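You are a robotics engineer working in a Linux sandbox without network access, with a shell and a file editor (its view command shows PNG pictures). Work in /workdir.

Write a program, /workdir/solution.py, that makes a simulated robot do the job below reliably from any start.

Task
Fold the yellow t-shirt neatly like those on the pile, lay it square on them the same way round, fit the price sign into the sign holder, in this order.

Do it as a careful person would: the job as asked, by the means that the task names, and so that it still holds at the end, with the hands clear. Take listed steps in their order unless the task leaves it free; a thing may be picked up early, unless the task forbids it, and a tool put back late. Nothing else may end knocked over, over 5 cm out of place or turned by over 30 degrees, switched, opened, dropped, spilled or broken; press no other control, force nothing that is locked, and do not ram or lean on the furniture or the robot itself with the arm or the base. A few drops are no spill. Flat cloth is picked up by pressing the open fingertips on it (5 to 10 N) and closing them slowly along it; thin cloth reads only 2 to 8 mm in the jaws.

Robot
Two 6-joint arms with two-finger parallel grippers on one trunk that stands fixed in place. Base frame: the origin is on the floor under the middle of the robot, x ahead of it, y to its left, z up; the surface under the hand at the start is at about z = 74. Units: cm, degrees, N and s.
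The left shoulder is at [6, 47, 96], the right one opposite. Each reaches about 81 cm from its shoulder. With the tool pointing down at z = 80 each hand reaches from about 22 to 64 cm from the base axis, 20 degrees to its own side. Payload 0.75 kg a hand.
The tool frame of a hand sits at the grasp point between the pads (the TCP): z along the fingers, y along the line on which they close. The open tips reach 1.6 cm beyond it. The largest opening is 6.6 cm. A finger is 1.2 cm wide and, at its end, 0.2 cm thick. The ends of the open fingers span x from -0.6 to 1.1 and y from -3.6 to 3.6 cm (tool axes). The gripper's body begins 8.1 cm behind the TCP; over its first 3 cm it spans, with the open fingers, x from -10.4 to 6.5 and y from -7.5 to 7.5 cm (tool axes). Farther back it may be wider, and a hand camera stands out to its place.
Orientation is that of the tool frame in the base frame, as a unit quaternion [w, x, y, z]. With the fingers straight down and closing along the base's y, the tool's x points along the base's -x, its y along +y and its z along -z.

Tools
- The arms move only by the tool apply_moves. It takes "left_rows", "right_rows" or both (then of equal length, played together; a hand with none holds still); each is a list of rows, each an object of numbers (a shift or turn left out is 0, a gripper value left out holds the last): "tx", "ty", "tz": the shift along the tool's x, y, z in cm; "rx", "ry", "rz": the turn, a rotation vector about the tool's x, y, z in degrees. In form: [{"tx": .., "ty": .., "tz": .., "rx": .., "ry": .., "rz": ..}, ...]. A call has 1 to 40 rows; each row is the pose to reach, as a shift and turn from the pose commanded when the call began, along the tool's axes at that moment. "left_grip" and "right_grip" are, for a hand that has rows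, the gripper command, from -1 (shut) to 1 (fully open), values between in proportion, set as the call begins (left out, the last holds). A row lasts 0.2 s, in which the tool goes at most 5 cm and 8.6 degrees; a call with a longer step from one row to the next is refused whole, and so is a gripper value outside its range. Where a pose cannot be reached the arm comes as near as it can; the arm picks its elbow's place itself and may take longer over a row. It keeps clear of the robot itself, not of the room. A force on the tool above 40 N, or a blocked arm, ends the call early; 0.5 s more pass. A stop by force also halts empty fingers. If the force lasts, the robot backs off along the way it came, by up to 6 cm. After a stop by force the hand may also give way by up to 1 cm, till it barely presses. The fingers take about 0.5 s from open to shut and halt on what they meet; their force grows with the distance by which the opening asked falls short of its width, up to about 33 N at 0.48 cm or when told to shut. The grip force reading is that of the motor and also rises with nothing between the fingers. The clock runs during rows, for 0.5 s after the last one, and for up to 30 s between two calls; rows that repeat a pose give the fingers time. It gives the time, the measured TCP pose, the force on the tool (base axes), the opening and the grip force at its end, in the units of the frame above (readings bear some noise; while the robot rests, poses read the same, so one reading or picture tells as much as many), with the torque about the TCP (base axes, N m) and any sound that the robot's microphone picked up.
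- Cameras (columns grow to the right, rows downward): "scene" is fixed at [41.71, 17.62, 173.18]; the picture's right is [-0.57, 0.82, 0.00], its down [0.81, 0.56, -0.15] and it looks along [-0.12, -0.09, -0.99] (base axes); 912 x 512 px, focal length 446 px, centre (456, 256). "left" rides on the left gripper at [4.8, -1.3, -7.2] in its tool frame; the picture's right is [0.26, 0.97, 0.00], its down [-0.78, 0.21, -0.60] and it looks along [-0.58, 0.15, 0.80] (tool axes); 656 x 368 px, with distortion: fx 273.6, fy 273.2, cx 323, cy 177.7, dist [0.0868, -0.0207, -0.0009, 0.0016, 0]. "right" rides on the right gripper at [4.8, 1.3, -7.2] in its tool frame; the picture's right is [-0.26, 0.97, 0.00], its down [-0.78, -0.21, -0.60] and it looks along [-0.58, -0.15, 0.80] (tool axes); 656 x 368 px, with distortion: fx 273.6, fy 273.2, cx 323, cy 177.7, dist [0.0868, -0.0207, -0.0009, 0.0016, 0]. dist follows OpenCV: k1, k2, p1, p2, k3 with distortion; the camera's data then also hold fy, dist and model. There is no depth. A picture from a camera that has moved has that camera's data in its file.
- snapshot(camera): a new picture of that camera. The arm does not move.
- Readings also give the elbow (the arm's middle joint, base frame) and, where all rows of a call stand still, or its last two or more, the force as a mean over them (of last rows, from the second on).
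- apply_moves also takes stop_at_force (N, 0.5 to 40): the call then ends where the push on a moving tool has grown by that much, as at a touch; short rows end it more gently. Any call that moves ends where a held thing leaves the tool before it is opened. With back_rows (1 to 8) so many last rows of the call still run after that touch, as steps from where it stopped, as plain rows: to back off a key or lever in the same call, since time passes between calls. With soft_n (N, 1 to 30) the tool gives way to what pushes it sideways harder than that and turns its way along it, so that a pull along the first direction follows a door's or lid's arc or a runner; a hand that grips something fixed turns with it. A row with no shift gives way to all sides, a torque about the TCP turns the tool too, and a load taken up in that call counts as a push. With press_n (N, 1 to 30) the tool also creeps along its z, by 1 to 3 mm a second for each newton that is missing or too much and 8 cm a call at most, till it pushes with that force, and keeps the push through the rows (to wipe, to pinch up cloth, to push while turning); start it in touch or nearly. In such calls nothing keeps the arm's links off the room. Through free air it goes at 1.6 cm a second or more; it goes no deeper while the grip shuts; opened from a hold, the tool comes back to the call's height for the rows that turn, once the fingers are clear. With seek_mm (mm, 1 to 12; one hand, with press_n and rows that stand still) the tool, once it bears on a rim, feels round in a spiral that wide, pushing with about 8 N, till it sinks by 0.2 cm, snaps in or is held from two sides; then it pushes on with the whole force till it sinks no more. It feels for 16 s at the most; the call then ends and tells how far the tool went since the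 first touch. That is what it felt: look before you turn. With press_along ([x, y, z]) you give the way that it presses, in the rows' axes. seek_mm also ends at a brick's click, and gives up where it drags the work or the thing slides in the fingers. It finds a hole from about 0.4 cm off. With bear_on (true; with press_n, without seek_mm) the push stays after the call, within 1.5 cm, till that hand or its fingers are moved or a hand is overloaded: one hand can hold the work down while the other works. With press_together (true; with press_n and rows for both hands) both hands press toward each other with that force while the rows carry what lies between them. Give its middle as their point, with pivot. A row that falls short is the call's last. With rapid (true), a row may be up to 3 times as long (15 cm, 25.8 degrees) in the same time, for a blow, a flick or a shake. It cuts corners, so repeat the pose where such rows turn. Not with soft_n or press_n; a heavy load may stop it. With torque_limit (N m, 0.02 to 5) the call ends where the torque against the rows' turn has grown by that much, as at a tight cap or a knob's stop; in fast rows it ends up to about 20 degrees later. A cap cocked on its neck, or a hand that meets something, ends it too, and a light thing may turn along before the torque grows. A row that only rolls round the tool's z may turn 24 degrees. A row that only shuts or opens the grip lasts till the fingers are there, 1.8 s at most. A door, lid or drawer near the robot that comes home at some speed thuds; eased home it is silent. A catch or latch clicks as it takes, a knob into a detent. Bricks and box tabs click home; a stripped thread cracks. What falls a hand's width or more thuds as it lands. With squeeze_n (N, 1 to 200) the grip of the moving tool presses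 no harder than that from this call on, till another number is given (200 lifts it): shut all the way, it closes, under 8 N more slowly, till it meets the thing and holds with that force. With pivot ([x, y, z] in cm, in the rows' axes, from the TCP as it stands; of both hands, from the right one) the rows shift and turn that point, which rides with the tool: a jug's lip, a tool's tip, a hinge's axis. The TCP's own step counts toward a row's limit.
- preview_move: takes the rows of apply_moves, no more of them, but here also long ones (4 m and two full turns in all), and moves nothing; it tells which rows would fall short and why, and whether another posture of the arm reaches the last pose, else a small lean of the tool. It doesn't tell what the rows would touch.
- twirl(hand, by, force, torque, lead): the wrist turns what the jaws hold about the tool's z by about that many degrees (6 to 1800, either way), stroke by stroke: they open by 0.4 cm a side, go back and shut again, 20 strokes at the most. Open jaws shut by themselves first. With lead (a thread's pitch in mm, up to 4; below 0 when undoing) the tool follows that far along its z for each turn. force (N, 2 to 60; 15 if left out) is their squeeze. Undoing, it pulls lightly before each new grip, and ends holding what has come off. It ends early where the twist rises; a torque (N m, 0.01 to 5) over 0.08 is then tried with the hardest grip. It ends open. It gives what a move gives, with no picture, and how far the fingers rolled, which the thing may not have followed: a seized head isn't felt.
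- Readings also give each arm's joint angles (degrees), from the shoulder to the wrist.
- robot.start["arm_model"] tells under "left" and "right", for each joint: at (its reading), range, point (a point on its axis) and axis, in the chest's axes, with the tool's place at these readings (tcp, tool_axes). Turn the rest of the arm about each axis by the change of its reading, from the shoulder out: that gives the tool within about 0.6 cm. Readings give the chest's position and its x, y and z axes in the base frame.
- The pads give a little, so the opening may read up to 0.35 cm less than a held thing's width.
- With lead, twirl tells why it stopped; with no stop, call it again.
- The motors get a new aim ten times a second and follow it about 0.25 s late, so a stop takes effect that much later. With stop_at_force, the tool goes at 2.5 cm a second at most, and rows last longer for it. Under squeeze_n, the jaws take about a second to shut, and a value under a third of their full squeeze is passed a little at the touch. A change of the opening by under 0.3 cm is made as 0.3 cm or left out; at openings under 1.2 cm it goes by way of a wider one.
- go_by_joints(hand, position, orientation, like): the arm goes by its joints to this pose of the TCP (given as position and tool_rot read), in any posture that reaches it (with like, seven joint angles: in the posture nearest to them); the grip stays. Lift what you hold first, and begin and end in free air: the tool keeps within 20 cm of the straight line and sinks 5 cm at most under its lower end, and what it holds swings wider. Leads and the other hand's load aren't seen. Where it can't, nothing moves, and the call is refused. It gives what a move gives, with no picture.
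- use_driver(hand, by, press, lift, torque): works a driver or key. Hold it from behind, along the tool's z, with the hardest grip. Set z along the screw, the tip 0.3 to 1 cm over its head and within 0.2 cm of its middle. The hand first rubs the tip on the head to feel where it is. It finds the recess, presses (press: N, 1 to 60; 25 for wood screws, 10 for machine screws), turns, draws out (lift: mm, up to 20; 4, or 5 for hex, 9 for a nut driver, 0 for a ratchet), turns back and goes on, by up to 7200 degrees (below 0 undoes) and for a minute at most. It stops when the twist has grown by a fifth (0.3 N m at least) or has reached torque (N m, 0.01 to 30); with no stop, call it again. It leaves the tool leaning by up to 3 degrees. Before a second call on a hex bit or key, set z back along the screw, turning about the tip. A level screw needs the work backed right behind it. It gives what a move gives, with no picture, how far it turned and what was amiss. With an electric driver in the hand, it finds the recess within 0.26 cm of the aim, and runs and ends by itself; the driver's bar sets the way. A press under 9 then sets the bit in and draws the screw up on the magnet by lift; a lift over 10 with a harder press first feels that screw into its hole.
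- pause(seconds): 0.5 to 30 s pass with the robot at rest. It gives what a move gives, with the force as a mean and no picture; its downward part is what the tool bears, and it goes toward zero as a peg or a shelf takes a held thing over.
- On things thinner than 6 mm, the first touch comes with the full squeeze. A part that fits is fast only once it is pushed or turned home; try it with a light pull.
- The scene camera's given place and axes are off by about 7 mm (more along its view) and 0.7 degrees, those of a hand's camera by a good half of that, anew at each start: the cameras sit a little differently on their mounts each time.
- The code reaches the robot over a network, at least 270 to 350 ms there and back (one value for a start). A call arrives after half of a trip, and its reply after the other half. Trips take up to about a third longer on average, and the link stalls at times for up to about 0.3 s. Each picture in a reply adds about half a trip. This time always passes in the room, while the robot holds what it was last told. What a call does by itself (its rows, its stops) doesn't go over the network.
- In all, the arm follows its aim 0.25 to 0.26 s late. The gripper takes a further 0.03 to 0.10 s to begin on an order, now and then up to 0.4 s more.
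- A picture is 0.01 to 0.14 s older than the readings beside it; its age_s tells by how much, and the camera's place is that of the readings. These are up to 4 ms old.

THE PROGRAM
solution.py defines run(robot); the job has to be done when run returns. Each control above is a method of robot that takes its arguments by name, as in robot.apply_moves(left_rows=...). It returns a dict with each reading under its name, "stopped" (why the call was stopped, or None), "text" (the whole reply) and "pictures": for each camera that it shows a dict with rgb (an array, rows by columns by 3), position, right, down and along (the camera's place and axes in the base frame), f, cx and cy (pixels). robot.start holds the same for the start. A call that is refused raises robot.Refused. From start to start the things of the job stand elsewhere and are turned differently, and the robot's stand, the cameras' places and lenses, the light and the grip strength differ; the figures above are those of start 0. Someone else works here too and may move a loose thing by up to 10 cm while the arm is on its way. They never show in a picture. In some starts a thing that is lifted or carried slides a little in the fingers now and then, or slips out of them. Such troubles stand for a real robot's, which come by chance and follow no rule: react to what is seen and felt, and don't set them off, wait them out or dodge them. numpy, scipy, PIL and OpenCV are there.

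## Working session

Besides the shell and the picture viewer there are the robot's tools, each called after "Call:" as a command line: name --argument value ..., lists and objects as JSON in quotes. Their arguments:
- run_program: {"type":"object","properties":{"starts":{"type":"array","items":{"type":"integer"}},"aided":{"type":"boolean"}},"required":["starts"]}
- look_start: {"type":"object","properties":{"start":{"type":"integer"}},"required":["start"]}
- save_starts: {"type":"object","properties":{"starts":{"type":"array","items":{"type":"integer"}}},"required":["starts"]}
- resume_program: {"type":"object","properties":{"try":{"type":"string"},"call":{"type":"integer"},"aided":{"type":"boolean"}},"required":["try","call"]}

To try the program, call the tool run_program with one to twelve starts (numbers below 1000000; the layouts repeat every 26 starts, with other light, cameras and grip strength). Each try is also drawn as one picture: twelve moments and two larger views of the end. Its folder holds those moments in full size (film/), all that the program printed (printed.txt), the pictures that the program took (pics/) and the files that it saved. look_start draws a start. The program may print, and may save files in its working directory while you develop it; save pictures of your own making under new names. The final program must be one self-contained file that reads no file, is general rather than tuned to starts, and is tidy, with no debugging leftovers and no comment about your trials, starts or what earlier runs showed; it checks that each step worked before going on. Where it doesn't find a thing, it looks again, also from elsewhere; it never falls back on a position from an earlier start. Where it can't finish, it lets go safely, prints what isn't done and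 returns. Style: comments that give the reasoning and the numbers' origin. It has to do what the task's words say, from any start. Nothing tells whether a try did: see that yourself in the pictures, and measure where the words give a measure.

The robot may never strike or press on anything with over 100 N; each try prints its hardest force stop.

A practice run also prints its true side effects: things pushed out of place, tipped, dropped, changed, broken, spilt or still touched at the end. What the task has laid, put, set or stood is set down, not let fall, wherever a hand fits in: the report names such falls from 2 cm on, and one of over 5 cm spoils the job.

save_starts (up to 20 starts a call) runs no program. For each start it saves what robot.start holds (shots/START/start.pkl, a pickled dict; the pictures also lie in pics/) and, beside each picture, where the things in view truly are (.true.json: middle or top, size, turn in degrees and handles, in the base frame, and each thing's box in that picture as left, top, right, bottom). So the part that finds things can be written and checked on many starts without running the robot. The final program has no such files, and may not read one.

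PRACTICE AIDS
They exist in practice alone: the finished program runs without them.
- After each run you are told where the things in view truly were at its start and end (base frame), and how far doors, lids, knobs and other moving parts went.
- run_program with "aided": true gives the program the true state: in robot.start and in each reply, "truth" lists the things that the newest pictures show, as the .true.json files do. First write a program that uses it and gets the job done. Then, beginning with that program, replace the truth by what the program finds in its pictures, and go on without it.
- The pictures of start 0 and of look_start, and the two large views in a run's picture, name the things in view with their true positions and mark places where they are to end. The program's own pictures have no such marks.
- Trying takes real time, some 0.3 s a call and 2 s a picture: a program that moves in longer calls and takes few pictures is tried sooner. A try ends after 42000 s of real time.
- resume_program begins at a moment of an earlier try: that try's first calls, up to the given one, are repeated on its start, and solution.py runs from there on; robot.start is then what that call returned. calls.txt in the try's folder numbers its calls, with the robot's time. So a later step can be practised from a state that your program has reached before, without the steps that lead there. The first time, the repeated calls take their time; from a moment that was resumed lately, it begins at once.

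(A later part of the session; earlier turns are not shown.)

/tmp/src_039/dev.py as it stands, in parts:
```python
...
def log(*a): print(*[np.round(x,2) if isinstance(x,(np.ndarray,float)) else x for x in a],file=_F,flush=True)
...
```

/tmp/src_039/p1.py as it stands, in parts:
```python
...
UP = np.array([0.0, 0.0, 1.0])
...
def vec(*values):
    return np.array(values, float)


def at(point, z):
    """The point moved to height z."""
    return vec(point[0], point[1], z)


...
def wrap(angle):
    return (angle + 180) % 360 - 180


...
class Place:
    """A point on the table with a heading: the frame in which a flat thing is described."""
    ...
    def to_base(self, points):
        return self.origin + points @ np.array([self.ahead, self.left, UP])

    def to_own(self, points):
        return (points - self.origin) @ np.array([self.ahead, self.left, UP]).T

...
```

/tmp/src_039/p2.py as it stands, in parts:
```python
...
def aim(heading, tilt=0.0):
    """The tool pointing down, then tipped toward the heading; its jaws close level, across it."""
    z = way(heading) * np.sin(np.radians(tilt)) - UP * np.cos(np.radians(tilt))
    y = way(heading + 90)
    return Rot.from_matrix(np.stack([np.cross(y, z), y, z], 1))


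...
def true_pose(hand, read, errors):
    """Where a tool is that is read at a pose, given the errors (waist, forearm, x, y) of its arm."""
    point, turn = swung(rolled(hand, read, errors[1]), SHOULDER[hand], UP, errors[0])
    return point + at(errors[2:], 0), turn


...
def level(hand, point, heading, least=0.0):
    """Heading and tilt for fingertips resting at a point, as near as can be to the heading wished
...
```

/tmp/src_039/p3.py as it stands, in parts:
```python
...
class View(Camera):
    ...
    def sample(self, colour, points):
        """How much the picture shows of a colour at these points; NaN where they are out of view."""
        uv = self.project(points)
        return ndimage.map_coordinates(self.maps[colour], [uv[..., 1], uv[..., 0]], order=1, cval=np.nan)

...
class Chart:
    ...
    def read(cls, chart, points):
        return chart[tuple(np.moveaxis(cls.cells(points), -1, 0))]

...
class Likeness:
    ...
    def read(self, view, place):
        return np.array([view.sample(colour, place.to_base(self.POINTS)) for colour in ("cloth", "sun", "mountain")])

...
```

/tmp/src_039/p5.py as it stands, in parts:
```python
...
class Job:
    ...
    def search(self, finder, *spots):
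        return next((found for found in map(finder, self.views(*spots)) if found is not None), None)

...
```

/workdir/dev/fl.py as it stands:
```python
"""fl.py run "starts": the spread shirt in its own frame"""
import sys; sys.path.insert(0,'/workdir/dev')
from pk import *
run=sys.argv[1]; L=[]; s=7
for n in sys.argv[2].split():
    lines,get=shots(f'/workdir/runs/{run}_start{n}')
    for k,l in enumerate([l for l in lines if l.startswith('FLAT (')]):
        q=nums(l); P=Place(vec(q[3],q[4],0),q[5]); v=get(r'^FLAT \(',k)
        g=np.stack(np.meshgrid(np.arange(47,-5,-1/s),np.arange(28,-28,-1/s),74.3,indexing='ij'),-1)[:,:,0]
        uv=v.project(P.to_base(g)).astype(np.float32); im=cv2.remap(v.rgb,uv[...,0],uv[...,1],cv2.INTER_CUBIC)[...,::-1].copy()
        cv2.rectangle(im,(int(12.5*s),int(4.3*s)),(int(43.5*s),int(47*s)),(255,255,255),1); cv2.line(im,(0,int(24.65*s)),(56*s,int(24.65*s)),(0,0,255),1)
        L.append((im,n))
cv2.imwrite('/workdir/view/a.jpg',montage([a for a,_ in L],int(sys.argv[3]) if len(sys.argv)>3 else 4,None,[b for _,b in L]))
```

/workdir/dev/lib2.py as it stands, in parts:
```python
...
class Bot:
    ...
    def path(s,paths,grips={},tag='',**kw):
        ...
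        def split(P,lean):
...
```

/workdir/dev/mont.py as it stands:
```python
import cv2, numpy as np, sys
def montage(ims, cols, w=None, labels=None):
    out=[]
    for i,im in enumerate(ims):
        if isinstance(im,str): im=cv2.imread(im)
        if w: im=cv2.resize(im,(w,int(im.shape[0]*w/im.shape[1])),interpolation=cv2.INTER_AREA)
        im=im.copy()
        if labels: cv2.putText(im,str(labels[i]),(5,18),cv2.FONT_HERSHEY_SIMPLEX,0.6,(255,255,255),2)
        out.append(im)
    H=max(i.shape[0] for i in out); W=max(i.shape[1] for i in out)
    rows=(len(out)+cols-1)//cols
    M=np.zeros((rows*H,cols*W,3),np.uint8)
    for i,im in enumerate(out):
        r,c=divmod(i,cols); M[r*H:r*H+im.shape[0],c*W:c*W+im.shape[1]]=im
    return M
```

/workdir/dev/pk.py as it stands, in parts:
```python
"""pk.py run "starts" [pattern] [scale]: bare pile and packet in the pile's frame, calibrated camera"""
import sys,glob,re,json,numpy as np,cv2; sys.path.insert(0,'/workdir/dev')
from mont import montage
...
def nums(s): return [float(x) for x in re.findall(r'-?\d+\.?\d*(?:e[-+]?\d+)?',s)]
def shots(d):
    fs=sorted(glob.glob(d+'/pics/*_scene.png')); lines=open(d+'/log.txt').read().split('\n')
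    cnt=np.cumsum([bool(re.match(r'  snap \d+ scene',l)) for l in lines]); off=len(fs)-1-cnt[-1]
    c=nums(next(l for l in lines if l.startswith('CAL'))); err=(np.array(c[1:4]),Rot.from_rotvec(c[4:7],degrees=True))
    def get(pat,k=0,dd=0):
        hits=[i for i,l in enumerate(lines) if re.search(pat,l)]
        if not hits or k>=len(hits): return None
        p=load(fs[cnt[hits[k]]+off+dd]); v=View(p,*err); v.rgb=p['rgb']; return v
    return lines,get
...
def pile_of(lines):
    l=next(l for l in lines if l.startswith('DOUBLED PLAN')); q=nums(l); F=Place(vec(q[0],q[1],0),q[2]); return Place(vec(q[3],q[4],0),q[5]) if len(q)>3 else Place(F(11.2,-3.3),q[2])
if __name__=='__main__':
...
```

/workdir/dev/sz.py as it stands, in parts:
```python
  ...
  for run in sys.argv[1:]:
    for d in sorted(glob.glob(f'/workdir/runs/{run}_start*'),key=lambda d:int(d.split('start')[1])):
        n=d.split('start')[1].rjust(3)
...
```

View /workdir/view/b.jpg

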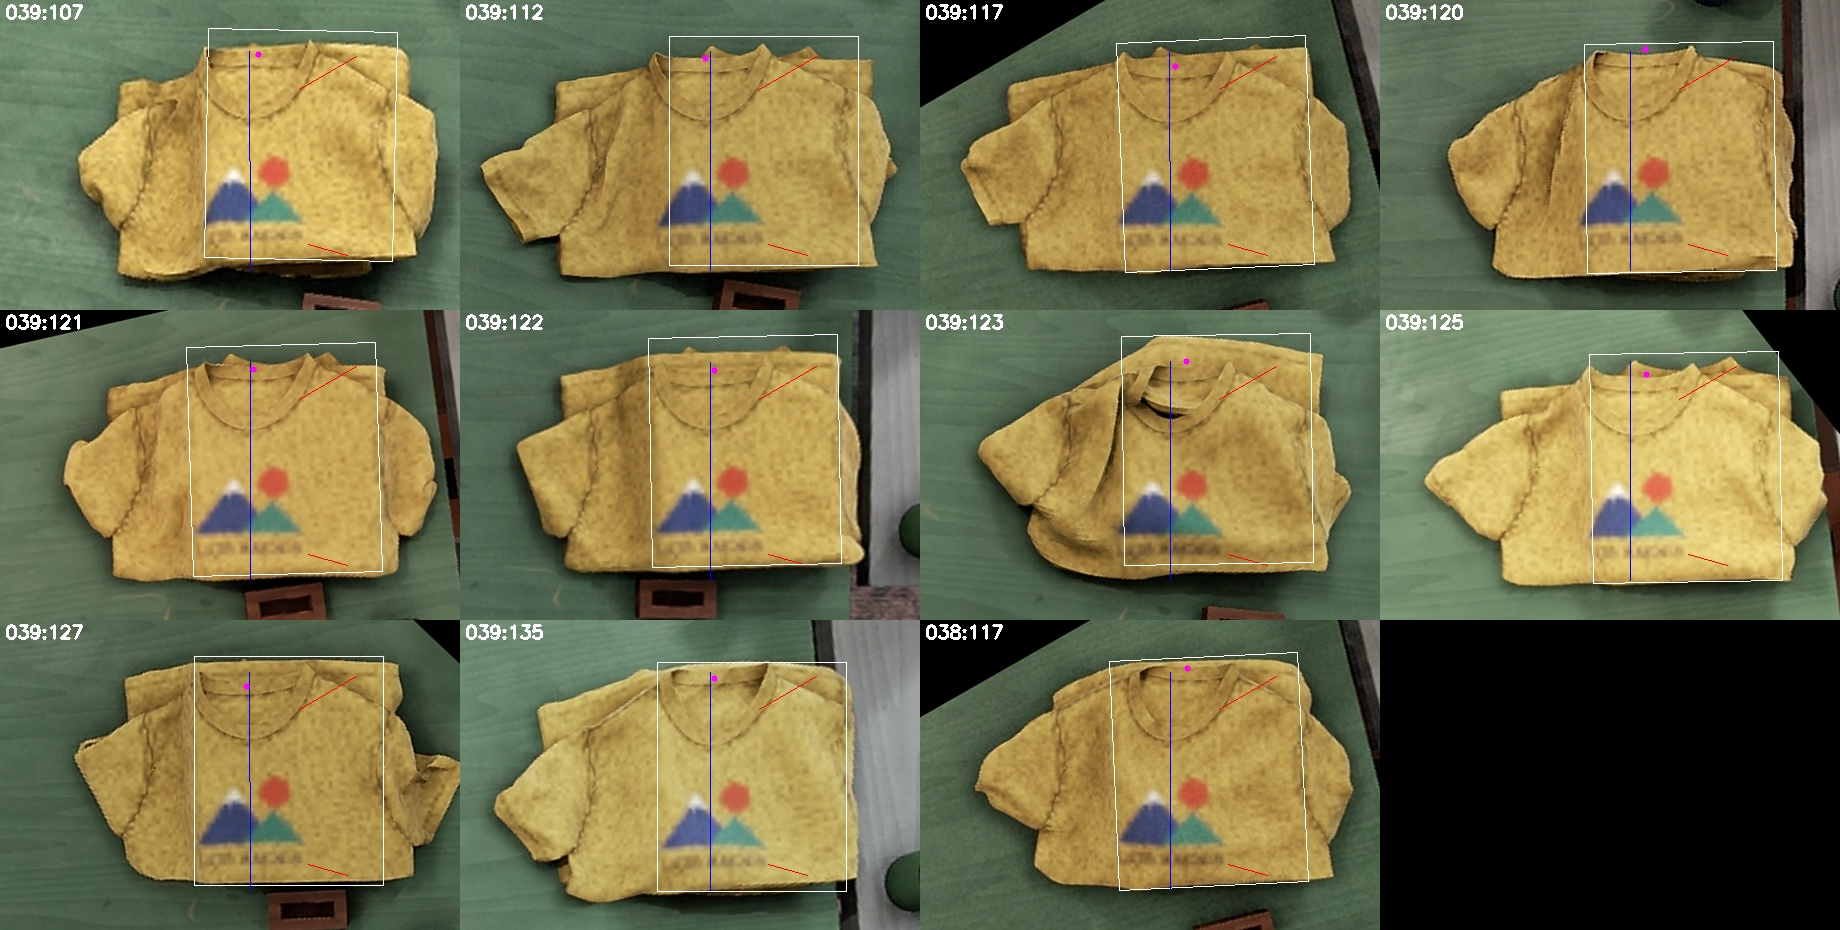

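View /workdir/view/a.jpg

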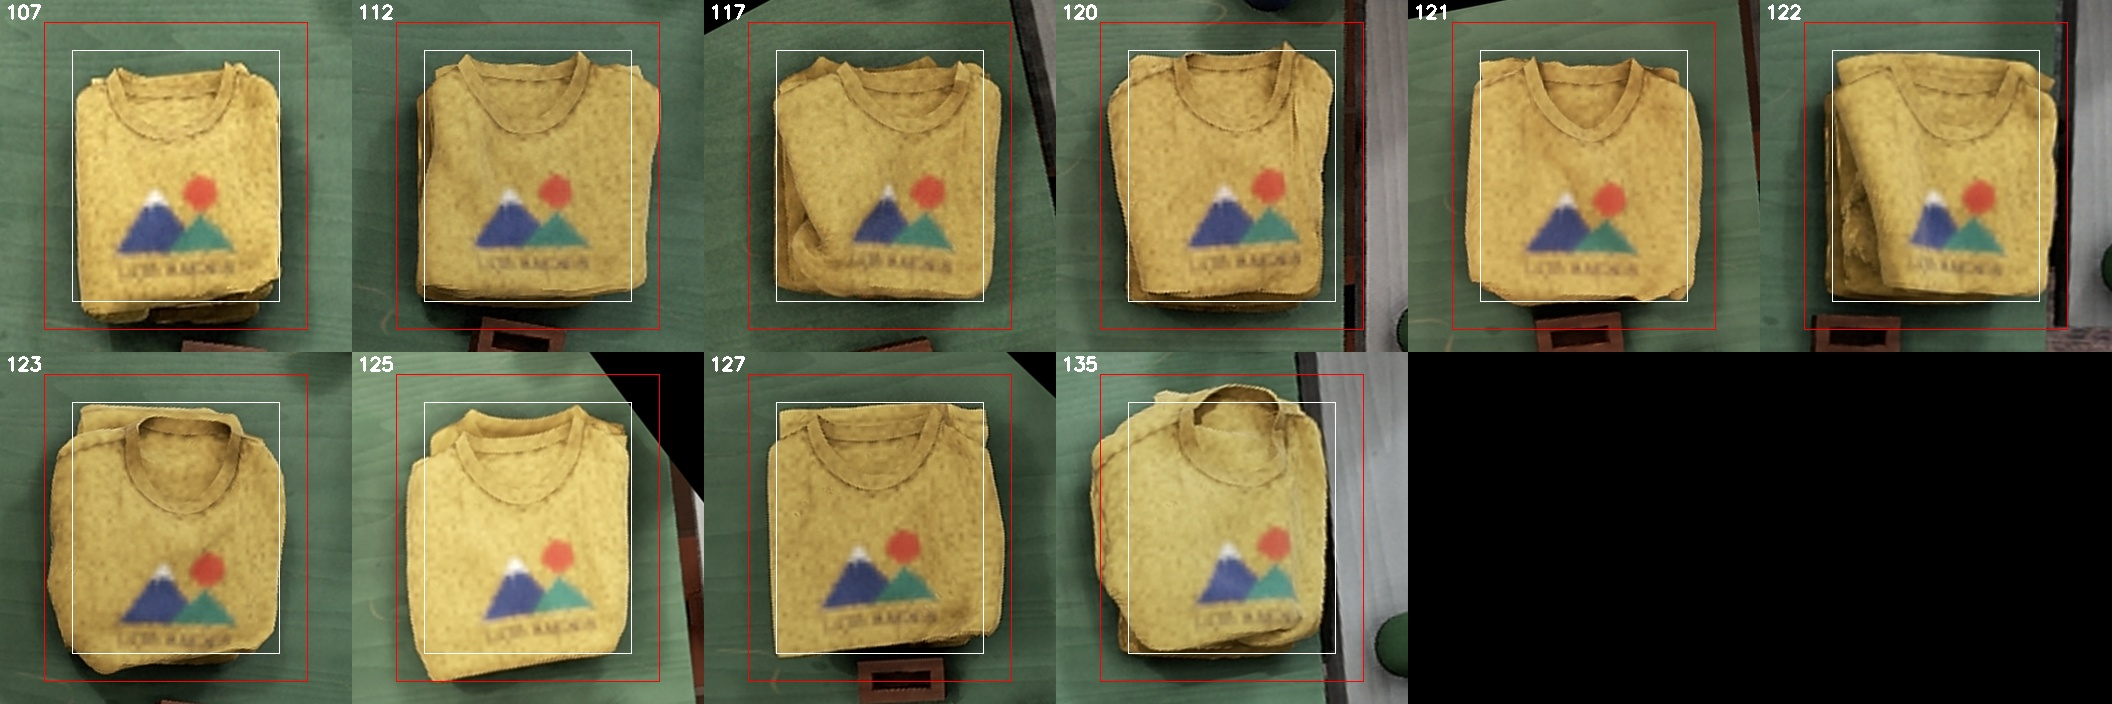

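```bash
cd /workdir && python3 dev/pk.py 039 "107 112 117 120 121 122 123 125 127 129 135" "^HELD0" 11 6
```

```text
(no output)
```

View /workdir/view/a.jpg

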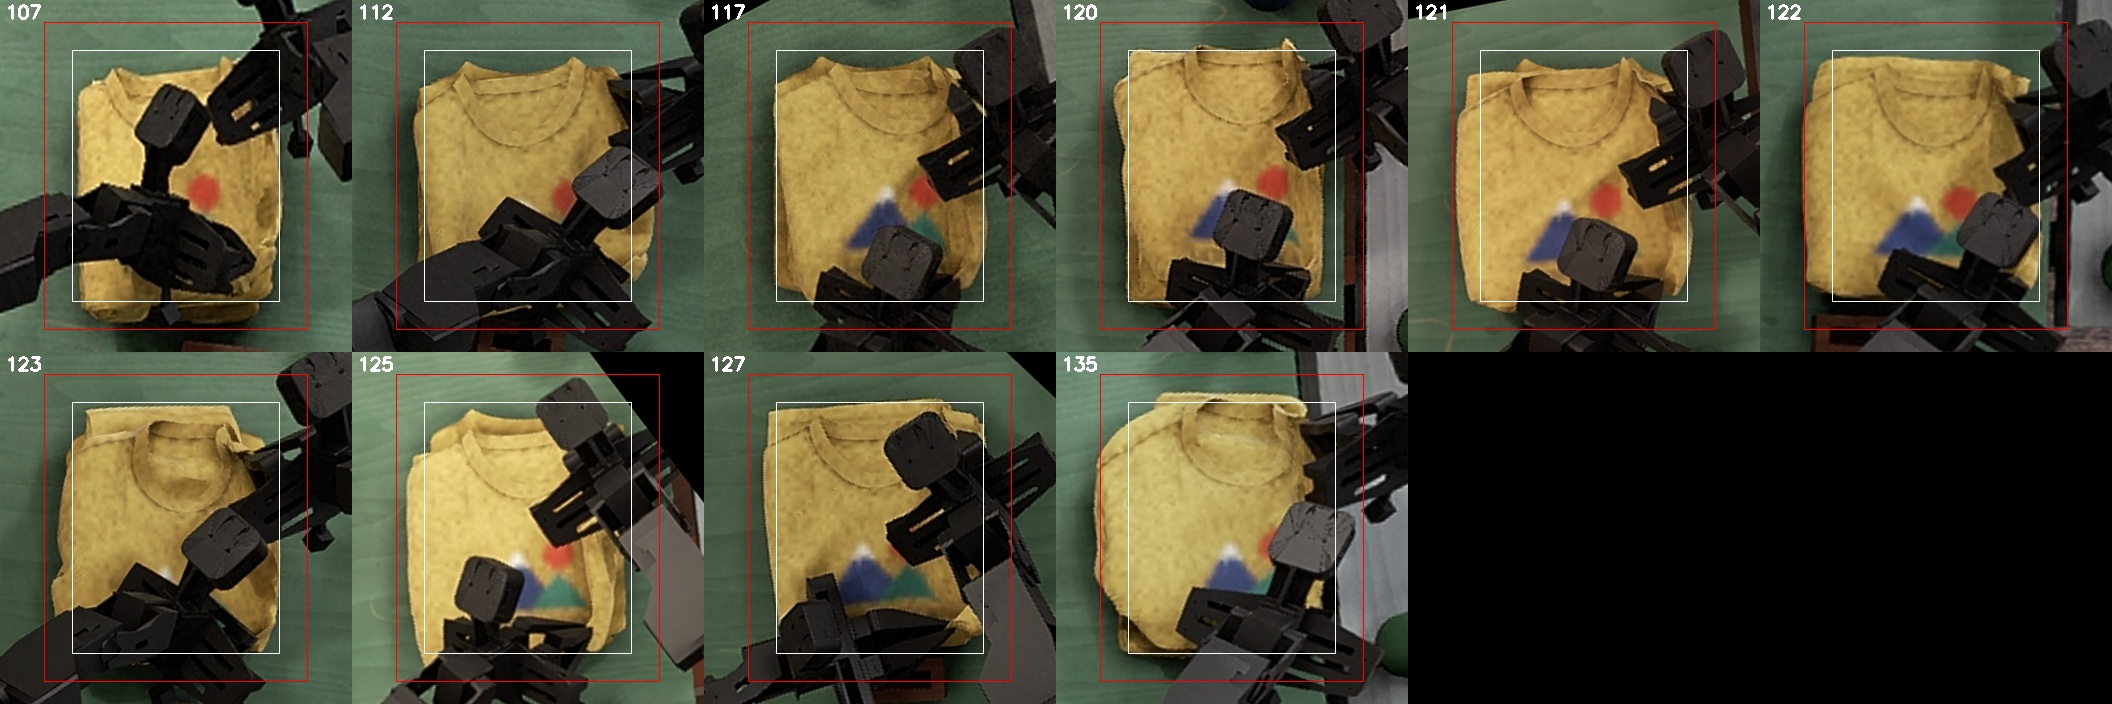

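```bash
cd /workdir && cat > dev/sp.py <<'E'
import sys,glob,re; sys.path.insert(0,'/workdir/dev')
from pk import *
for run in sys.argv[1:]:
  for d in sorted(glob.glob(f'/workdir/runs/{run}_start*')):
    L=open(d+'/log.txt').read().split('\n')
    try: j=next(i for i,l in enumerate(L) if l.startswith('DOUBLED PLAN'))
    except StopIteration: continue
    i=max(i for i in range(j) if L[i].startswith('FLAT ('))
    q=nums(L[i]); H=Place(vec(q[3],q[4],0),q[5]); out=[]
    t=nums([l for l in L[:j] if "'own'" in l][-1].split("'own'")[1]); T=np.reshape(t[:15],(5,3))
    for k in range(i,j):
        if L[k].startswith('GRIP'):
            h=L[k].split()[1]; g=nums(L[k]); m=re.search(r'\[([-\d. ]+)\] e\[.*q\[([-\d ]+)\]',L[k-1])
            out.append('%s %.2f q%s'%(h[0],g[-2],m[2].split()))
    print(run,d.split('start')[1].rjust(3),'h%4.0f'%H.heading,H.to_own(T)[:2,:2].ravel().round(1),' | '.join(out).replace("'",''))
E
python3 dev/sp.py 035 036 038 039
```

```text
035  53 h -82 [ -0.5  14.2   1.5 -15.7] l 0.20 q[44, -41, 32, 56] | r 0.30 q[43, -43, 50, 75]
035  55 h -64 [  1.2  16.4   0.8 -14.8] l 0.29 q[45, -35, 29, 51] | r 0.29 q[38, -14, 56, 36]
035  61 h -48 [  0.3  14.8   0.5 -15.3] l 0.31 q[41, -37, 59, 79] | r 0.31 q[41, -9, 43, 20]
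035  64 h -24 [  0.3  14.8   0.5 -15.7] l 0.31 q[67, 3, 62, 80] | r 0.25 q[43, 12, 39, -22]
035  65 h -72 [  0.9  14.9   0.5 -15.8] l 0.31 q[43, -42, 52, 76] | r 0.35 q[40, -23, 56, 57]
035  66 h -65 [  0.6  15.6   0.4 -14.6] l 0.28 q[42, -34, 55, 70] | r 0.18 q[45, -34, 43, 64]
035  68 h -42 [  1.2  15.1   1.  -15.7] l 0.19 q[38, 1, 76, 63] | r 0.29 q[40, -6, 37, 16]
035  70 h -55 [ -0.1  12.5   5.9 -10.3] l 0.40 q[36, -3, 76, 52] | r 0.30 q[45, -44, 34, 62]
035  71 h -32 [  1.2  15.9   1.  -14.5] l 0.23 q[40, 0, 75, 75] | r 0.23 q[39, 6, 49, -8]
035  73 h -63 [  1.1  16.3   0.3 -14.8] l 0.32 q[41, -29, 59, 67] | r 0.30 q[44, -29, 43, 57]
035  77 h -55 [  0.2  14.8   0.2 -15.7] l 0.22 q[46, -43, 45, 75] | r 0.26 q[46, -43, 27, 57]
036  53 h -60 [ -1.   14.2  -0.9 -16.1] l 0.30 q[42, -45, 46, 72] | r 0.40 q[45, -38, 35, 56]
036  54 h  -9 [  1.   16.3   1.4 -14.7] l 0.42 q[75, 0, 57, -85] | r 0.16 q[46, 47, 34, -66]
036  55 h -40 [  0.6  15.4  -0.  -14.6] l 0.25 q[43, -48, 49, 80] | r 0.32 q[43, 2, 35, -4]
036  60 h -30 [ -0.8  15.5   1.2 -14.9] l 0.30 q[46, -3, 72, 84] | r 0.29 q[39, 5, 63, -12]
036  70 h -46 [ 3.  11.4  5.4 -8.2] l 0.40 q[48, -2, 71, 58] | r 0.20 q[45, -32, 27, 42]
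036  79 h -64 [ -0.7  14.6  -0.2 -16. ] l 0.31 q[42, -42, 50, 73] | r 0.31 q[43, -27, 46, 51]
036  80 h -19 [  1.1  16.2   1.1 -13.8] l 0.27 q[75, 1, 57, 89] | r 0.00 q[39, 8, 57, -25] | r 0.31 q[43, 12, 49, -27]
036  81 h -66 [  0.1  14.9  -0.  -14.8] l 0.30 q[45, -53, 51, 87] | r 0.25 q[43, -38, 44, 64]
036  86 h -22 [  0.3  16.4   0.5 -14.6] l 0.40 q[68, -3, 61, 88] | r 0.32 q[40, 10, 59, -21]
036  91 h -60 [  0.5  13.7   2.5 -14.4] l 0.25 q[39, -10, 68, 60] | r 0.34 q[41, -15, 55, 42]
036  94 h -21 [  1.5  16.5   0.9 -14.9] l 0.37 q[80, 1, 55, 86] | r 0.31 q[44, 15, 45, -23]
038 104 h -44 [  0.4  15.8   1.  -14.9] l 0.30 q[67, 2, 62, 62] | r 0.00 q[46, -11, 42, 26] | r 0.34 q[40, -12, 41, 26]
038 107 h -59 [  0.   15.2  -0.1 -15.6] l 0.27 q[40, -34, 56, 71] | r 0.29 q[42, -21, 46, 40]
038 112 h -19 [  0.7  16.9   0.5 -14.4] l 0.34 q[67, -2, 62, -86] | r 0.00 q[42, 7, 66, -25] | r 0.23 q[38, 8, 64, -25]
038 117 h -70 [  1.   15.8   0.8 -14.6] l 0.19 q[39, -19, 61, 58] | r 0.30 q[40, -30, 54, 63]
038 120 h -15 [  2.2  16.    0.7 -15.6] l 0.27 q[90, 1, 50, 87] | r 0.34 q[44, 25, 39, -37]
038 123 h -48 [  0.8  16.2   1.1 -14.7] l 0.00 q[42, -30, 62, 78] | r 0.30 q[40, -1, 58, 14] | l 0.20 q[39, -24, 65, 73]
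038 127 h -55 [ -0.4  13.8   1.6 -14.3] l 0.24 q[43, -47, 58, 88] | r 0.33 q[43, -24, 39, 39]
038 129 h -58 [ -0.   14.1   0.2 -15.4] l 0.24 q[43, -30, 54, 67] | r 0.31 q[46, -37, 34, 54]
038 135 h -47 [  0.3  15.7   0.1 -15.4] l 0.34 q[39, -23, 67, 75] | r 0.27 q[45, -10, 38, 21]
039 107 h -60 [  0.3  14.8  -0.2 -15.8] l 0.27 q[40, -35, 55, 71] | r 0.32 q[43, -21, 45, 41]
039 112 h -18 [  0.7  16.9   0.6 -14.5] l 0.32 q[72, -3, 59, -87] | r 0.27 q[37, 10, 63, -26]
039 117 h -65 [  0.8  15.9   0.9 -15. ] l 0.32 q[38, -17, 64, 60] | r 0.29 q[40, -19, 55, 49]
039 120 h -23 [  1.5  16.7   0.8 -15. ] l 0.21 q[79, 1, 55, 79] | r 0.24 q[44, 17, 36, -22]
039 121 h -61 [  0.2  14.    0.6 -16.6] l 0.29 q[43, -40, 50, 70] | r 0.29 q[46, -42, 28, 57]
039 122 h -62 [  3.9  11.    2.1 -12.7] l 0.31 q[41, -19, 61, 58] | r 0.29 q[44, -46, 31, 62]
039 123 h -56 [ -2.6  15.8  -2.7 -14.4] l 0.00 q[43, -39, 56, 79] | r 0.28 q[41, -6, 55, 26] | l 0.20 q[42, -32, 58, 74]
039 125 h -63 [  0.7  15.7   0.4 -15.1] l 0.32 q[40, -12, 67, 55] | r 0.29 q[41, -22, 50, 54]
039 127 h -44 [ -0.3  14.5   0.4 -15.6] l 0.19 q[43, -42, 54, 80] | r 0.33 q[42, -6, 38, 8]
039 129 h -47 [ -0.1  14.6   0.1 -15.5] l 0.31 q[42, -30, 44, 56] | r 0.14 q[43, -6, 39, 12]
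039 135 h -45 [  0.6  14.6   0.1 -16.5] l 0.34 q[42, -38, 60, 80] | r 0.00 q[42, -5, 39, 13] | r 0.18 q[43, -8, 32, 16]
```

```bash
cd /workdir && sed -n 122,160p runs/039_start123/log.txt | cut -c1-250; ls runs/039_start123/film runs/038_start123/film; python3 dev/fl.py 039 "123 122 135 117" 4
```

```text
[95 shut_on_cloth t=188.6 w=1540] r [44.   5.9 76.2] e[0.1 0.3 0.3] F[ 1  0 12] o0.5 g1.4 q[41 -6 55 26] 
[96 shut_on_cloth t=189.8 w=1559] r [44.   5.8 76.2] e[0.1 0.3 0.3] F[ 0  0 10] o0.28 g24.8 q[41 -6 55 26] 
GRIP right [(0.38, 8.0), (0.28, 24.8)]
[97 pinch t=191.1 w=1580] l [65.7 21.1 76. ] e[0.2 0.1 0.3] F[-6  5  9] o3.45 g0.1 q[ 43 -40  56  79] 
[98 pinch t=192.7 w=1608] l [64.  20.5 77.6] e[-0.3 -0.1 -0.6] F[ 1 -1  1] o3.5 g0.0 q[ 45 -32  59  74] 
[99 pinch t=194.1 w=1628] l [64.4 20.6 76.1] e[-0.2 -0.1 -0. ] F[-7  4  8] o3.48 g0.0 q[ 44 -32  58  74] 
[100 pinch t=195.9 w=1659] l [64.5 20.6 76.1] e[-0.1 -0.1 -0. ] F[-4  2  8] o3.48 g0.2 q[ 43 -32  58  74] 
[101 pinch t=197.9 w=1693] l [64.7 20.5 76. ] e[ 0.2 -0.1 -0.1] F[ 1 -3 11] o1.25 g0.1 q[ 43 -32  58  74] 
[102 shut_on_cloth t=198.9 w=1709] l [64.7 20.5 76. ] e[0.  0.  0.3] F[-8  4  9] o0.2 g25.2 q[ 42 -32  58  74] 
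GRIP left [(0.2, 25.2)]
DOUBLED PLAN (43.6 -6.0 h6.3) (55.2 -8.5 h6.3)
[103 carry t=202.2 w=1756] l [ 70.3  16.2 107.8] e[ 0.4 -0.  -3.4] F[-4  2 -3] o0.2 g24.8 q[37  0 43 54] | r [ 47.3   0.9 111.8] e[-0.  -0.1 -1.4] F[-5 -5 -2] o0.28 g25.2 q[38  4 67 15] 
[104 carry t=205.8 w=1796] l [ 67.7  10.6 108. ] e[ 0.3  0.2 -1.2] F[-3  2 -1] o0.2 g24.3 q[ 34   0  44 120] | r [ 70.6 -17.  110.3] e[-0.2  0.2 -1.4] F[-2  0  0] o0.28 g25.0 q[ 36   3  41 -71] 
[105 carry t=207.2 w=1817] l [ 67.5  10.6 102.1] e[ 0.2  0.2 -1.1] F[-5  3  0] o0.2 g25.3 q[ 34   1  47 120] | r [ 70.6 -16.9 104.9] e[-0.2  0.2 -0.8] F[-2  0  0] o0.28 g24.9 q[ 38   4  43 -71] 
   miss [ 1.25 -0.37 -0.61] [ 0.94  0.76 -0.27]
[106 carry t=208.8 w=1836] l [66.2 10.8 96.6] e[ 0.1  0.2 -1.2] F[-7  3 -1] o0.2 g25.1 q[ 35   1  52 120] | r [ 69.4 -17.5  98.5] e[-0.5  0.3 -1.4] F[-8 -4 -3] o0.28 g25.0 q[ 37   4  52 -71] 
   miss [-0.23 -0.   -0.32] [-0.46  0.01 -0.92]
[107 carry t=210.2 w=1857] l [60.3 10.3 90.1] e[-0.   0.3 -3.7] F[ 6 -5  0] o0.17 g25.0 q[ 57   1  46 123] | r [ 64.  -18.3  92.7] e[-0.4  0.1 -3.8] F[7 5 0] o0.28 g25.1 q[ 59   4  47 -70] 
   miss [-0.33  0.16 -2.98] [-0.08 -0.31 -2.85]
[108 carry t=211.9 w=1882] l [53.1  9.5 86.4] e[-0.2  0.4 -3.1] F[ 4 -4 -2] o0.17 g24.3 q[ 80   1  30 128] | r [ 56.6 -19.1  88.6] e[-0.4 -0.1 -3.1] F[ 5  4 -1] o0.28 g25.4 q[ 87   4  30 -68] 
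   miss [-0.21  0.04 -0.16] [-0.06 -0.13 -0.42]
[109 carry t=213.5 w=1913] l [46.8  8.9 81.1] e[-0.3  0.6 -2.5] F[ 5 -4 -3] o0.17 g24.9 q[ 95   1  17 133] | r [ 50.2 -19.9  83.4] e[-0.5 -0.1 -2.5] F[ 4  3 -2] o0.28 g25.0 q[106   4  14 -65] 
   miss [-0.11  0.15  0.09] [-0.12  0.   -0.17]
[110 carry t=214.8 w=1934] l [44.5  8.5 79.7] e[-0.2  0.5 -2.1] F[ 4 -3 -1] o0.17 g25.7 q[ 99   1  14 134] | r [ 47.9 -20.1  81.7] e[-0.5 -0.1 -2.3] F[ 4  3 -1] o0.28 g25.1 q[110   4  14 -64] 
   miss [ 0.04 -0.04  0.33] [-0.06  0.03 -0.16]
[111 carry t=215.8 w=1954] l [42.2  8.4 78.5] e[-0.3  0.6 -2.3] F[ 5 -4 -2] o0.17 g24.8 q[101   0  14 137] | r [ 45.7 -20.4  81.4] e[-0.6 -0.2 -2.1] F[ 4  4 -2] o0.28 g24.8 q[113   4  13 -63] 
   miss [-0.15  0.11 -0.35] [-0.09 -0.07 -0.01]
[112 leave_fold t=217.0 w=1976] l [42.   8.4 78.5] e[-0.4  0.7 -2.3] F[ 2 -1 -2] o2.48 g0.0 q[102   1  14 137] | r [ 45.6 -20.5  81.4] e[-0.7 -0.3 -2.1] F[ 1  0 -2] o2.48 g0.0 q[114   3  13 -62] 
[113 leave_fold t=218.5 w=1997] l [38.8  8.  79.6] e[-0.1  0.6 -2.1] F[ 3 -4 -3] o2.48 g0.1 q[106  -9  13 149] | r [ 42.3 -20.8  82.4] e[-0.4 -0.2 -2. ] F[ 4  3 -1] o2.48 g0.0 q[120  -3  12 -54] 
[114 release t=219.5 w=1997] l [38.8  8.  79.6] e[-0.2  0.7 -2.1] F[ 2 -4 -2] o2.48 g0.0 q[106  -9  13 149] | r [ 42.3 -20.9  82.4] e[-0.5 -0.3 -2. ] F[ 4  3 -2] o2.48 g0.1 q[120  -3  12 -54] 
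[115 release t=220.9 w=1998] l [38.7  7.9 88.1] e[-0.2  0.6 -2.6] F[ 0  1 -3] o2.48 g0.1 q[103  -4  26 145] | r [ 41.9 -20.6  90.9] e[-0.7 -0.3 -2.5] F[-1 -1 -2] o2.48 g0.0 q[116   0  28 -57] 
[116 park t=222.4 w=1999] l [38.8  7.7 93.4] e[-0.1  0.4 -2.5] F[ 0 -1 -3] o2.48 g0.0 q[ 98  -3  36 143] | r [ 42.  -20.6  93.5] e[-0.6 -0.3 -2.5] F[ 0  0 -3] o2.48 g0.0 q[113   1  33 -57] 
[117 park t=225.2 w=2001] l [ 32.3  61.7 108.8] e[ 0.4  0.1 -1.2] F[ 1  0 -1] o2.48 g0.0 q[96  1 96  0] 
[118 park t=227.5 w=2003] r [ 32.7 -61.4 108.7] e[ 0.2 -0.1 -1.4] F[ 0  0 -3] o2.48 g0.1 q[95  3 96  0] 
  snap 119 scene ('own', [[59.1, 2.3, 74.2], [66.2, -16.4, 78.1], [54.0, -21.7, 74.1], [53.7, 14.0, 75.3]], [63.7, -4.6, 79.1], 81.7)
DOUBLED (43.6 -6.0 h6.3) (41.8 -5.0 h5.4) [-1.73  1.22] -1.36 1.0 0.73779446
COLLAR [-0.4 -0.2] 0.055
[120 hover t=234.0 w=2009] r [ 62.  -11.8  92. ] e[-0.1 -0.2 -1. ] F[-5 -3  0] o2.48 g0.0 q[36  3 65  0] | l [ 45.6 -12.8  91.8] e[-0.   0.4 -1.2] F[-5  7 -1] o2.48 g0.1 q[34  1 47  0] 
  snap 121 scene ('own', [[59.1, 2.3, 74.2], [66.2, -16.4, 78.1], [54.0, -21.7, 74.1], [53.7, 14.0, 75.3]], [63.7, -4.6, 79.1], 81.7) ([56.0, -8.5], 4.0) ([55.9, -8.1], 2.0)
runs/038_start123/film:
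00_0s.png
01_29s.png
02_54s.png
03_89s.png
04_138s.png
05_203s.png
06_270s.png
07_277s.png
08_285s.png
09_310s.png
10_368s.png
11_415s.png

runs/039_start123/film:
00_0s.png
01_19s.png
02_30s.png
03_53s.png
04_80s.png
05_107s.png
06_134s.png
07_182s.png
08_247s.png
09_301s.png
10_324s.png
11_336s.png
```

View /workdir/view/a.jpg

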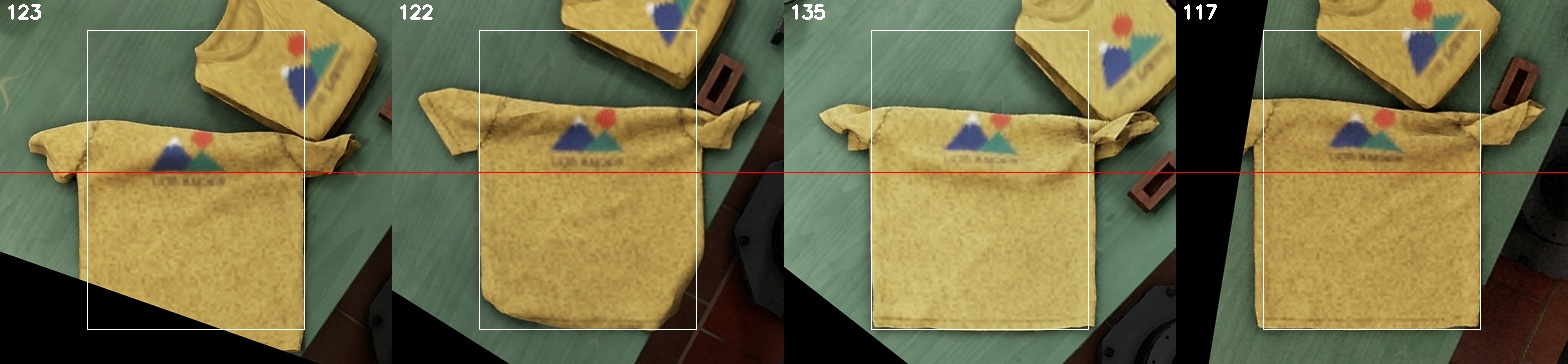

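```bash
cd /workdir && cat > dev/sp.py <<'E'
import sys,glob,re,pickle; sys.path.insert(0,'/workdir/dev')
from pk import *
exec(open('/workdir/src/p2.py').read())
rows=[]
for run in sys.argv[1:]:
  for d in sorted(glob.glob(f'/workdir/runs/{run}_start*')):
    L,get=shots(d)
    try: j=next(i for i,l in enumerate(L) if l.startswith('DOUBLED PLAN'))
    except StopIteration: continue
    F=[i for i in range(j) if L[i].startswith('FLAT (')]; i=F[-1]; v=get(r'^FLAT \(',len(F)-1)
    q=nums(L[i]); H=Place(vec(q[3],q[4],0),q[5])
    c=nums(next(l for l in L if l.startswith('CAL'))); err={'left':np.array(c[7:11]),'right':np.array(c[11:15])}
    q=nums(L[j]); fold=Place(vec(q[0],q[1],0),q[2])
    try: t=nums(next(l for l in L[j:] if "'own'" in l).split("'own'")[1]); T=fold.to_own(np.reshape(t[:15],(5,3)))
    except StopIteration: continue
    seen={}
    for k in range(i,j):
        if L[k].startswith('GRIP'):
            h=L[k].split()[1]; g=nums(L[k]); side=1 if h=='left' else -1
            kk=max(x for x in range(k) if 'shut_on' not in L[x] and L[x].startswith('['))
            def pos(l): return np.array(nums(re.search(h[0]+r' \[([-\d. ]+)\] e',l)[1]))
            p=pos(L[kk]); p0=pos(L[kk-1])
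            hd,tilt=level(h,at(p,74.3),H.heading+90)
            for _ in range(2): hd,tilt=level(h,at(p+1.6*aim(hd,tilt).apply(UP),74.3),H.heading+90)
            P,R=true_pose(h,(p,aim(hd,tilt)),err[h]); tip=P+1.6*R.apply(UP); o=H.to_own(tip)
            ys=np.arange(0,6,.05); pts=H.to_base(np.array([[o[0]-dx,o[1]+side*(y-1.5),74.2] for dx in(2,) for y in ys]))
            s=v.sample('cloth',pts); e=ys[np.argmax(s<.5)]-1.5 if (s<.5).any() else np.nan
            n=seen[h]=seen.get(h,0)+1
            rows.append((h[0],g[-2],run,d.split('start')[1],n,e,o[0],tilt,wrap(hd-H.heading),R.apply([0,1,0])[2]*57.3,T[0 if side>0 else 1][0],side*T[0 if side>0 else 1][1],g[0]))
for r in sorted(rows): print('%s %.2f %s:%-3s try%d edge %4.1f along %4.1f tilt %2.0f head %4.0f roll %4.1f | hem %4.1f %4.1f first %.2f'%r)
E
python3 dev/sp.py 035 036 038 039
```

```text
l 0.00 038:123 try1 edge  3.2 along 22.1 tilt 32 head   82 roll  0.4 | hem 17.7  6.4 first 0.00
l 0.00 039:123 try1 edge  2.9 along 19.5 tilt 42 head   83 roll  0.3 | hem 16.3  6.5 first 0.00
l 0.19 035:68  try1 edge  1.9 along 22.7 tilt  2 head   90 roll  0.2 | hem 20.4 14.5 first 0.55
l 0.19 038:117 try1 edge  3.2 along 21.9 tilt 22 head   90 roll  0.9 | hem 18.0  9.0 first 0.26
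l 0.19 039:127 try1 edge  2.3 along 22.2 tilt 32 head   66 roll  0.3 | hem 19.5 14.6 first 0.19
l 0.20 035:53  try1 edge  1.1 along 22.9 tilt 48 head   72 roll -0.6 | hem 17.7  8.3 first 0.28
l 0.20 038:123 try2 edge  4.2 along 22.1 tilt 28 head   82 roll  0.4 | hem 17.7  6.4 first 0.33
l 0.20 039:123 try2 edge  4.0 along 19.4 tilt 35 head   83 roll  0.4 | hem 16.3  6.5 first 0.20
l 0.21 039:120 try1 edge  3.5 along 21.8 tilt  0 head   90 roll  0.1 | hem 17.3  8.1 first 0.21
l 0.22 035:77  try1 edge  nan along 22.4 tilt 40 head   77 roll  1.5 | hem 18.3 12.5 first 0.33
l 0.23 035:71  try1 edge  nan along 22.6 tilt  0 head   90 roll  0.0 | hem 16.3 14.1 first 0.35
l 0.24 038:127 try1 edge  2.1 along 22.3 tilt 32 head   83 roll  0.3 | hem 20.1 13.0 first 0.35
l 0.24 038:129 try1 edge  2.1 along 21.9 tilt 45 head   90 roll  1.0 | hem 18.5 14.1 first 0.51
l 0.25 036:55  try1 edge  nan along 23.0 tilt 38 head   56 roll  0.7 | hem 17.0 17.2 first 0.25
l 0.25 036:91  try1 edge  1.9 along 22.5 tilt 15 head   90 roll  0.4 | hem 20.1 14.3 first 0.47
l 0.27 036:80  try1 edge  nan along 22.5 tilt  0 head   90 roll  0.0 | hem 18.5 13.2 first 0.35
l 0.27 038:107 try1 edge  2.6 along 22.1 tilt 40 head   83 roll  0.4 | hem 15.7 12.9 first 0.36
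l 0.27 038:120 try1 edge  2.0 along 21.9 tilt  0 head   90 roll  0.0 | hem 19.2 14.9 first 0.36
l 0.27 039:107 try1 edge  2.3 along 22.0 tilt 38 head   84 roll  0.4 | hem 19.3 15.4 first 0.40
l 0.28 035:66  try1 edge  3.0 along 22.5 tilt 35 head   90 roll -0.5 | hem 18.8 15.5 first 0.58
l 0.29 035:55  try1 edge  1.8 along 23.2 tilt 45 head   52 roll  1.3 | hem 17.1 16.2 first 0.43
l 0.29 039:121 try1 edge  1.5 along 21.9 tilt 42 head   84 roll -1.0 | hem 18.9 13.9 first 0.29
l 0.30 036:53  try1 edge  1.7 along 22.9 tilt 42 head   71 roll -0.5 | hem 17.4 10.8 first 0.30
l 0.30 036:60  try1 edge  3.0 along 22.5 tilt  0 head   90 roll -0.3 | hem 20.2 13.9 first 0.43
l 0.30 036:81  try1 edge  2.5 along 22.7 tilt 38 head   84 roll  0.8 | hem 18.5 15.4 first 0.44
l 0.30 038:104 try1 edge  3.5 along 21.6 tilt  0 head   90 roll  0.9 | hem 18.7 11.7 first 0.38
l 0.31 035:61  try1 edge  3.0 along 22.7 tilt 40 head   82 roll -0.2 | hem 18.5 15.5 first 0.43
l 0.31 035:64  try1 edge  2.7 along 22.5 tilt  0 head   90 roll  0.5 | hem 16.4 11.5 first 0.45
l 0.31 035:65  try1 edge  1.4 along 22.7 tilt 45 head   90 roll  0.6 | hem 18.6 14.8 first 0.51
l 0.31 036:79  try1 edge  2.5 along 22.8 tilt 38 head   78 roll -0.7 | hem 19.1 14.2 first 0.44
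l 0.31 039:122 try1 edge  1.9 along 21.9 tilt 20 head   90 roll -0.8 | hem 20.1 14.0 first 0.43
l 0.31 039:129 try1 edge  2.2 along 22.3 tilt 40 head   59 roll  1.7 | hem 30.4 20.3 first 0.37
l 0.32 035:73  try1 edge  2.5 along 22.6 tilt 32 head   90 roll -1.0 | hem 18.3 17.1 first 0.51
l 0.32 039:112 try1 edge  3.6 along 21.8 tilt  0 head  -90 roll -0.1 | hem 19.3 16.2 first 0.49
l 0.32 039:117 try1 edge  3.0 along 21.9 tilt 22 head   90 roll  0.7 | hem 19.0 16.6 first 0.46
l 0.32 039:125 try1 edge  2.4 along 22.0 tilt 15 head   90 roll -1.0 | hem 20.1 15.3 first 0.53
l 0.34 038:112 try1 edge  3.4 along 21.8 tilt  0 head  -90 roll -0.2 | hem 19.1 15.9 first 0.34
l 0.34 038:135 try1 edge  3.0 along 22.0 tilt 28 head   90 roll -0.1 | hem 16.0 14.3 first 0.34
l 0.34 039:135 try1 edge  1.8 along 21.9 tilt 40 head   82 roll -0.2 | hem 19.1 14.9 first 0.34
l 0.37 036:94  try1 edge  nan along 22.5 tilt  0 head   90 roll  0.0 | hem 20.0 14.8 first 0.37
l 0.40 035:70  try1 edge  2.1 along 22.4 tilt  5 head   90 roll -0.8 | hem 20.1 13.4 first 0.49
l 0.40 036:70  try1 edge  1.5 along 22.5 tilt  0 head   90 roll -0.7 | hem 21.1 15.0 first 0.40
l 0.40 036:86  try1 edge  3.2 along 22.4 tilt  0 head   90 roll -0.1 | hem 20.3 15.3 first 0.40
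l 0.42 036:54  try1 edge  nan along 22.5 tilt  0 head  -90 roll  0.0 | hem 21.4 15.6 first 0.64
r 0.00 036:80  try1 edge  1.5 along 22.9 tilt 20 head   90 roll -0.1 | hem 18.3 13.9 first 0.00
r 0.00 038:104 try1 edge  1.3 along 21.8 tilt 30 head   90 roll -1.9 | hem 21.0 14.4 first 0.00
r 0.00 038:112 try1 edge  1.8 along 22.3 tilt 10 head   90 roll -2.8 | hem 20.5 14.6 first 0.00
r 0.00 039:135 try1 edge  3.0 along 22.2 tilt 35 head   90 roll -2.4 | hem 21.3 13.5 first 0.00
r 0.14 039:129 try1 edge  2.3 along 21.8 tilt 32 head   90 roll -0.2 | hem 26.8 -21.1 first 0.14
r 0.16 036:54  try1 edge  1.9 along 22.7 tilt 48 head   78 roll  0.0 | hem 21.7 14.1 first 0.16
r 0.18 035:66  try1 edge  2.1 along 22.2 tilt 38 head   90 roll -3.8 | hem 20.7 13.2 first 0.24
r 0.18 039:135 try2 edge  4.2 along 22.3 tilt 40 head   90 roll -2.4 | hem 21.3 13.5 first 0.18
r 0.20 036:70  try1 edge  nan along 21.9 tilt 48 head   94 roll  0.6 | hem 22.2 12.8 first 0.49
r 0.23 035:71  try1 edge  1.9 along 22.3 tilt 28 head   90 roll -2.4 | hem 20.4 13.8 first 0.23
r 0.23 038:112 try2 edge  3.6 along 22.4 tilt 15 head   90 roll -2.8 | hem 20.5 14.6 first 0.23
r 0.24 039:120 try1 edge  2.2 along 22.3 tilt 38 head   90 roll -3.2 | hem 20.0 14.4 first 0.34
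r 0.25 035:64  try1 edge  2.0 along 22.5 tilt 32 head   90 roll  0.5 | hem 20.4 14.7 first 0.34
r 0.25 036:81  try1 edge  2.1 along 22.0 tilt 45 head   90 roll -0.0 | hem 21.8 13.0 first 0.42
r 0.26 035:77  try1 edge  2.1 along 21.7 tilt 48 head   95 roll -0.2 | hem 20.5 14.5 first 0.33
r 0.27 038:135 try1 edge  2.0 along 22.2 tilt 32 head   90 roll -2.4 | hem 20.1 14.7 first 0.34
r 0.27 039:112 try1 edge  2.4 along 22.2 tilt 18 head   90 roll -2.7 | hem 20.3 14.0 first 0.46
r 0.28 039:123 try1 edge  2.1 along 19.8 tilt 20 head   90 roll -2.8 | hem 21.3 12.8 first 0.38
r 0.29 035:55  try1 edge  2.2 along 22.2 tilt 25 head   90 roll  0.1 | hem 21.4 13.6 first 0.47
r 0.29 035:68  try1 edge  3.8 along 22.1 tilt 40 head   90 roll -3.4 | hem 20.5 14.1 first 0.43
r 0.29 036:60  try1 edge  2.0 along 22.3 tilt 12 head   90 roll -2.4 | hem 19.9 13.8 first 0.37
r 0.29 038:107 try1 edge  2.0 along 21.9 tilt 32 head   90 roll  0.6 | hem 20.8 13.6 first 0.44
r 0.29 039:117 try1 edge  2.0 along 21.9 tilt 28 head   90 roll -0.6 | hem 21.5 13.8 first 0.50
r 0.29 039:121 try1 edge  3.0 along 21.9 tilt 48 head  103 roll -0.8 | hem 20.0 14.0 first 0.48
r 0.29 039:122 try1 edge  3.2 along 21.6 tilt 48 head  106 roll  0.2 | hem 20.6 14.5 first 0.46
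r 0.29 039:125 try1 edge  1.8 along 22.2 tilt 32 head   90 roll -3.8 | hem 20.4 15.0 first 0.48
r 0.30 035:53  try1 edge  2.5 along 21.7 tilt 38 head  103 roll  0.4 | hem 19.0 17.9 first 0.30
r 0.30 035:70  try1 edge  3.4 along 22.0 tilt 48 head   93 roll  0.5 | hem 19.9 14.2 first 0.43
r 0.30 035:73  try1 edge  2.2 along 22.1 tilt 38 head   90 roll -2.7 | hem 20.4 13.7 first 0.30
r 0.30 038:117 try1 edge  2.2 along 21.8 tilt 35 head   90 roll -0.5 | hem 20.9 13.2 first 0.51
r 0.30 038:123 try1 edge  2.1 along 22.3 tilt 20 head   90 roll -3.1 | hem 20.2 12.2 first 0.47
r 0.31 035:61  try1 edge  2.0 along 22.2 tilt 32 head   90 roll -1.9 | hem 20.7 13.9 first 0.47
r 0.31 036:79  try1 edge  2.1 along 22.1 tilt 35 head   90 roll  0.4 | hem 21.3 13.6 first 0.42
r 0.31 036:80  try2 edge  3.0 along 22.1 tilt 25 head   90 roll -0.1 | hem 18.3 13.9 first 0.47
r 0.31 036:94  try1 edge  1.7 along 22.4 tilt 28 head   90 roll -3.3 | hem 20.4 14.3 first 0.48
r 0.31 038:129 try1 edge  2.1 along 21.9 tilt 45 head   90 roll -0.0 | hem 21.2 14.3 first 0.48
r 0.32 036:55  try1 edge  2.1 along 22.6 tilt 38 head   90 roll  0.2 | hem 23.0  4.8 first 0.43
r 0.32 036:86  try1 edge  2.1 along 22.4 tilt 20 head   90 roll -2.6 | hem 20.4 14.0 first 0.47
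r 0.32 039:107 try1 edge  1.9 along 21.8 tilt 30 head   90 roll  0.5 | hem 20.9 14.0 first 0.32
r 0.33 038:127 try1 edge  3.2 along 21.9 tilt 38 head   90 roll  0.9 | hem 20.9 12.7 first 0.47
r 0.33 039:127 try1 edge  2.9 along 21.9 tilt 35 head   90 roll  1.1 | hem 21.2 13.5 first 0.45
r 0.34 036:91  try1 edge  3.0 along 22.3 tilt 22 head   90 roll -0.8 | hem 21.4 14.7 first 0.34
r 0.34 038:104 try2 edge  3.2 along 22.2 tilt 35 head   90 roll -1.9 | hem 21.0 14.4 first 0.49
r 0.34 038:120 try1 edge  3.2 along 22.6 tilt 38 head   90 roll -3.1 | hem 20.5 14.3 first 0.34
r 0.35 035:65  try1 edge  3.2 along 22.0 tilt 30 head   90 roll -0.7 | hem 21.2 14.3 first 0.49
r 0.40 036:53  try1 edge  4.1 along 22.0 tilt 48 head   90 roll  0.5 | hem 20.4 12.9 first 0.40
```

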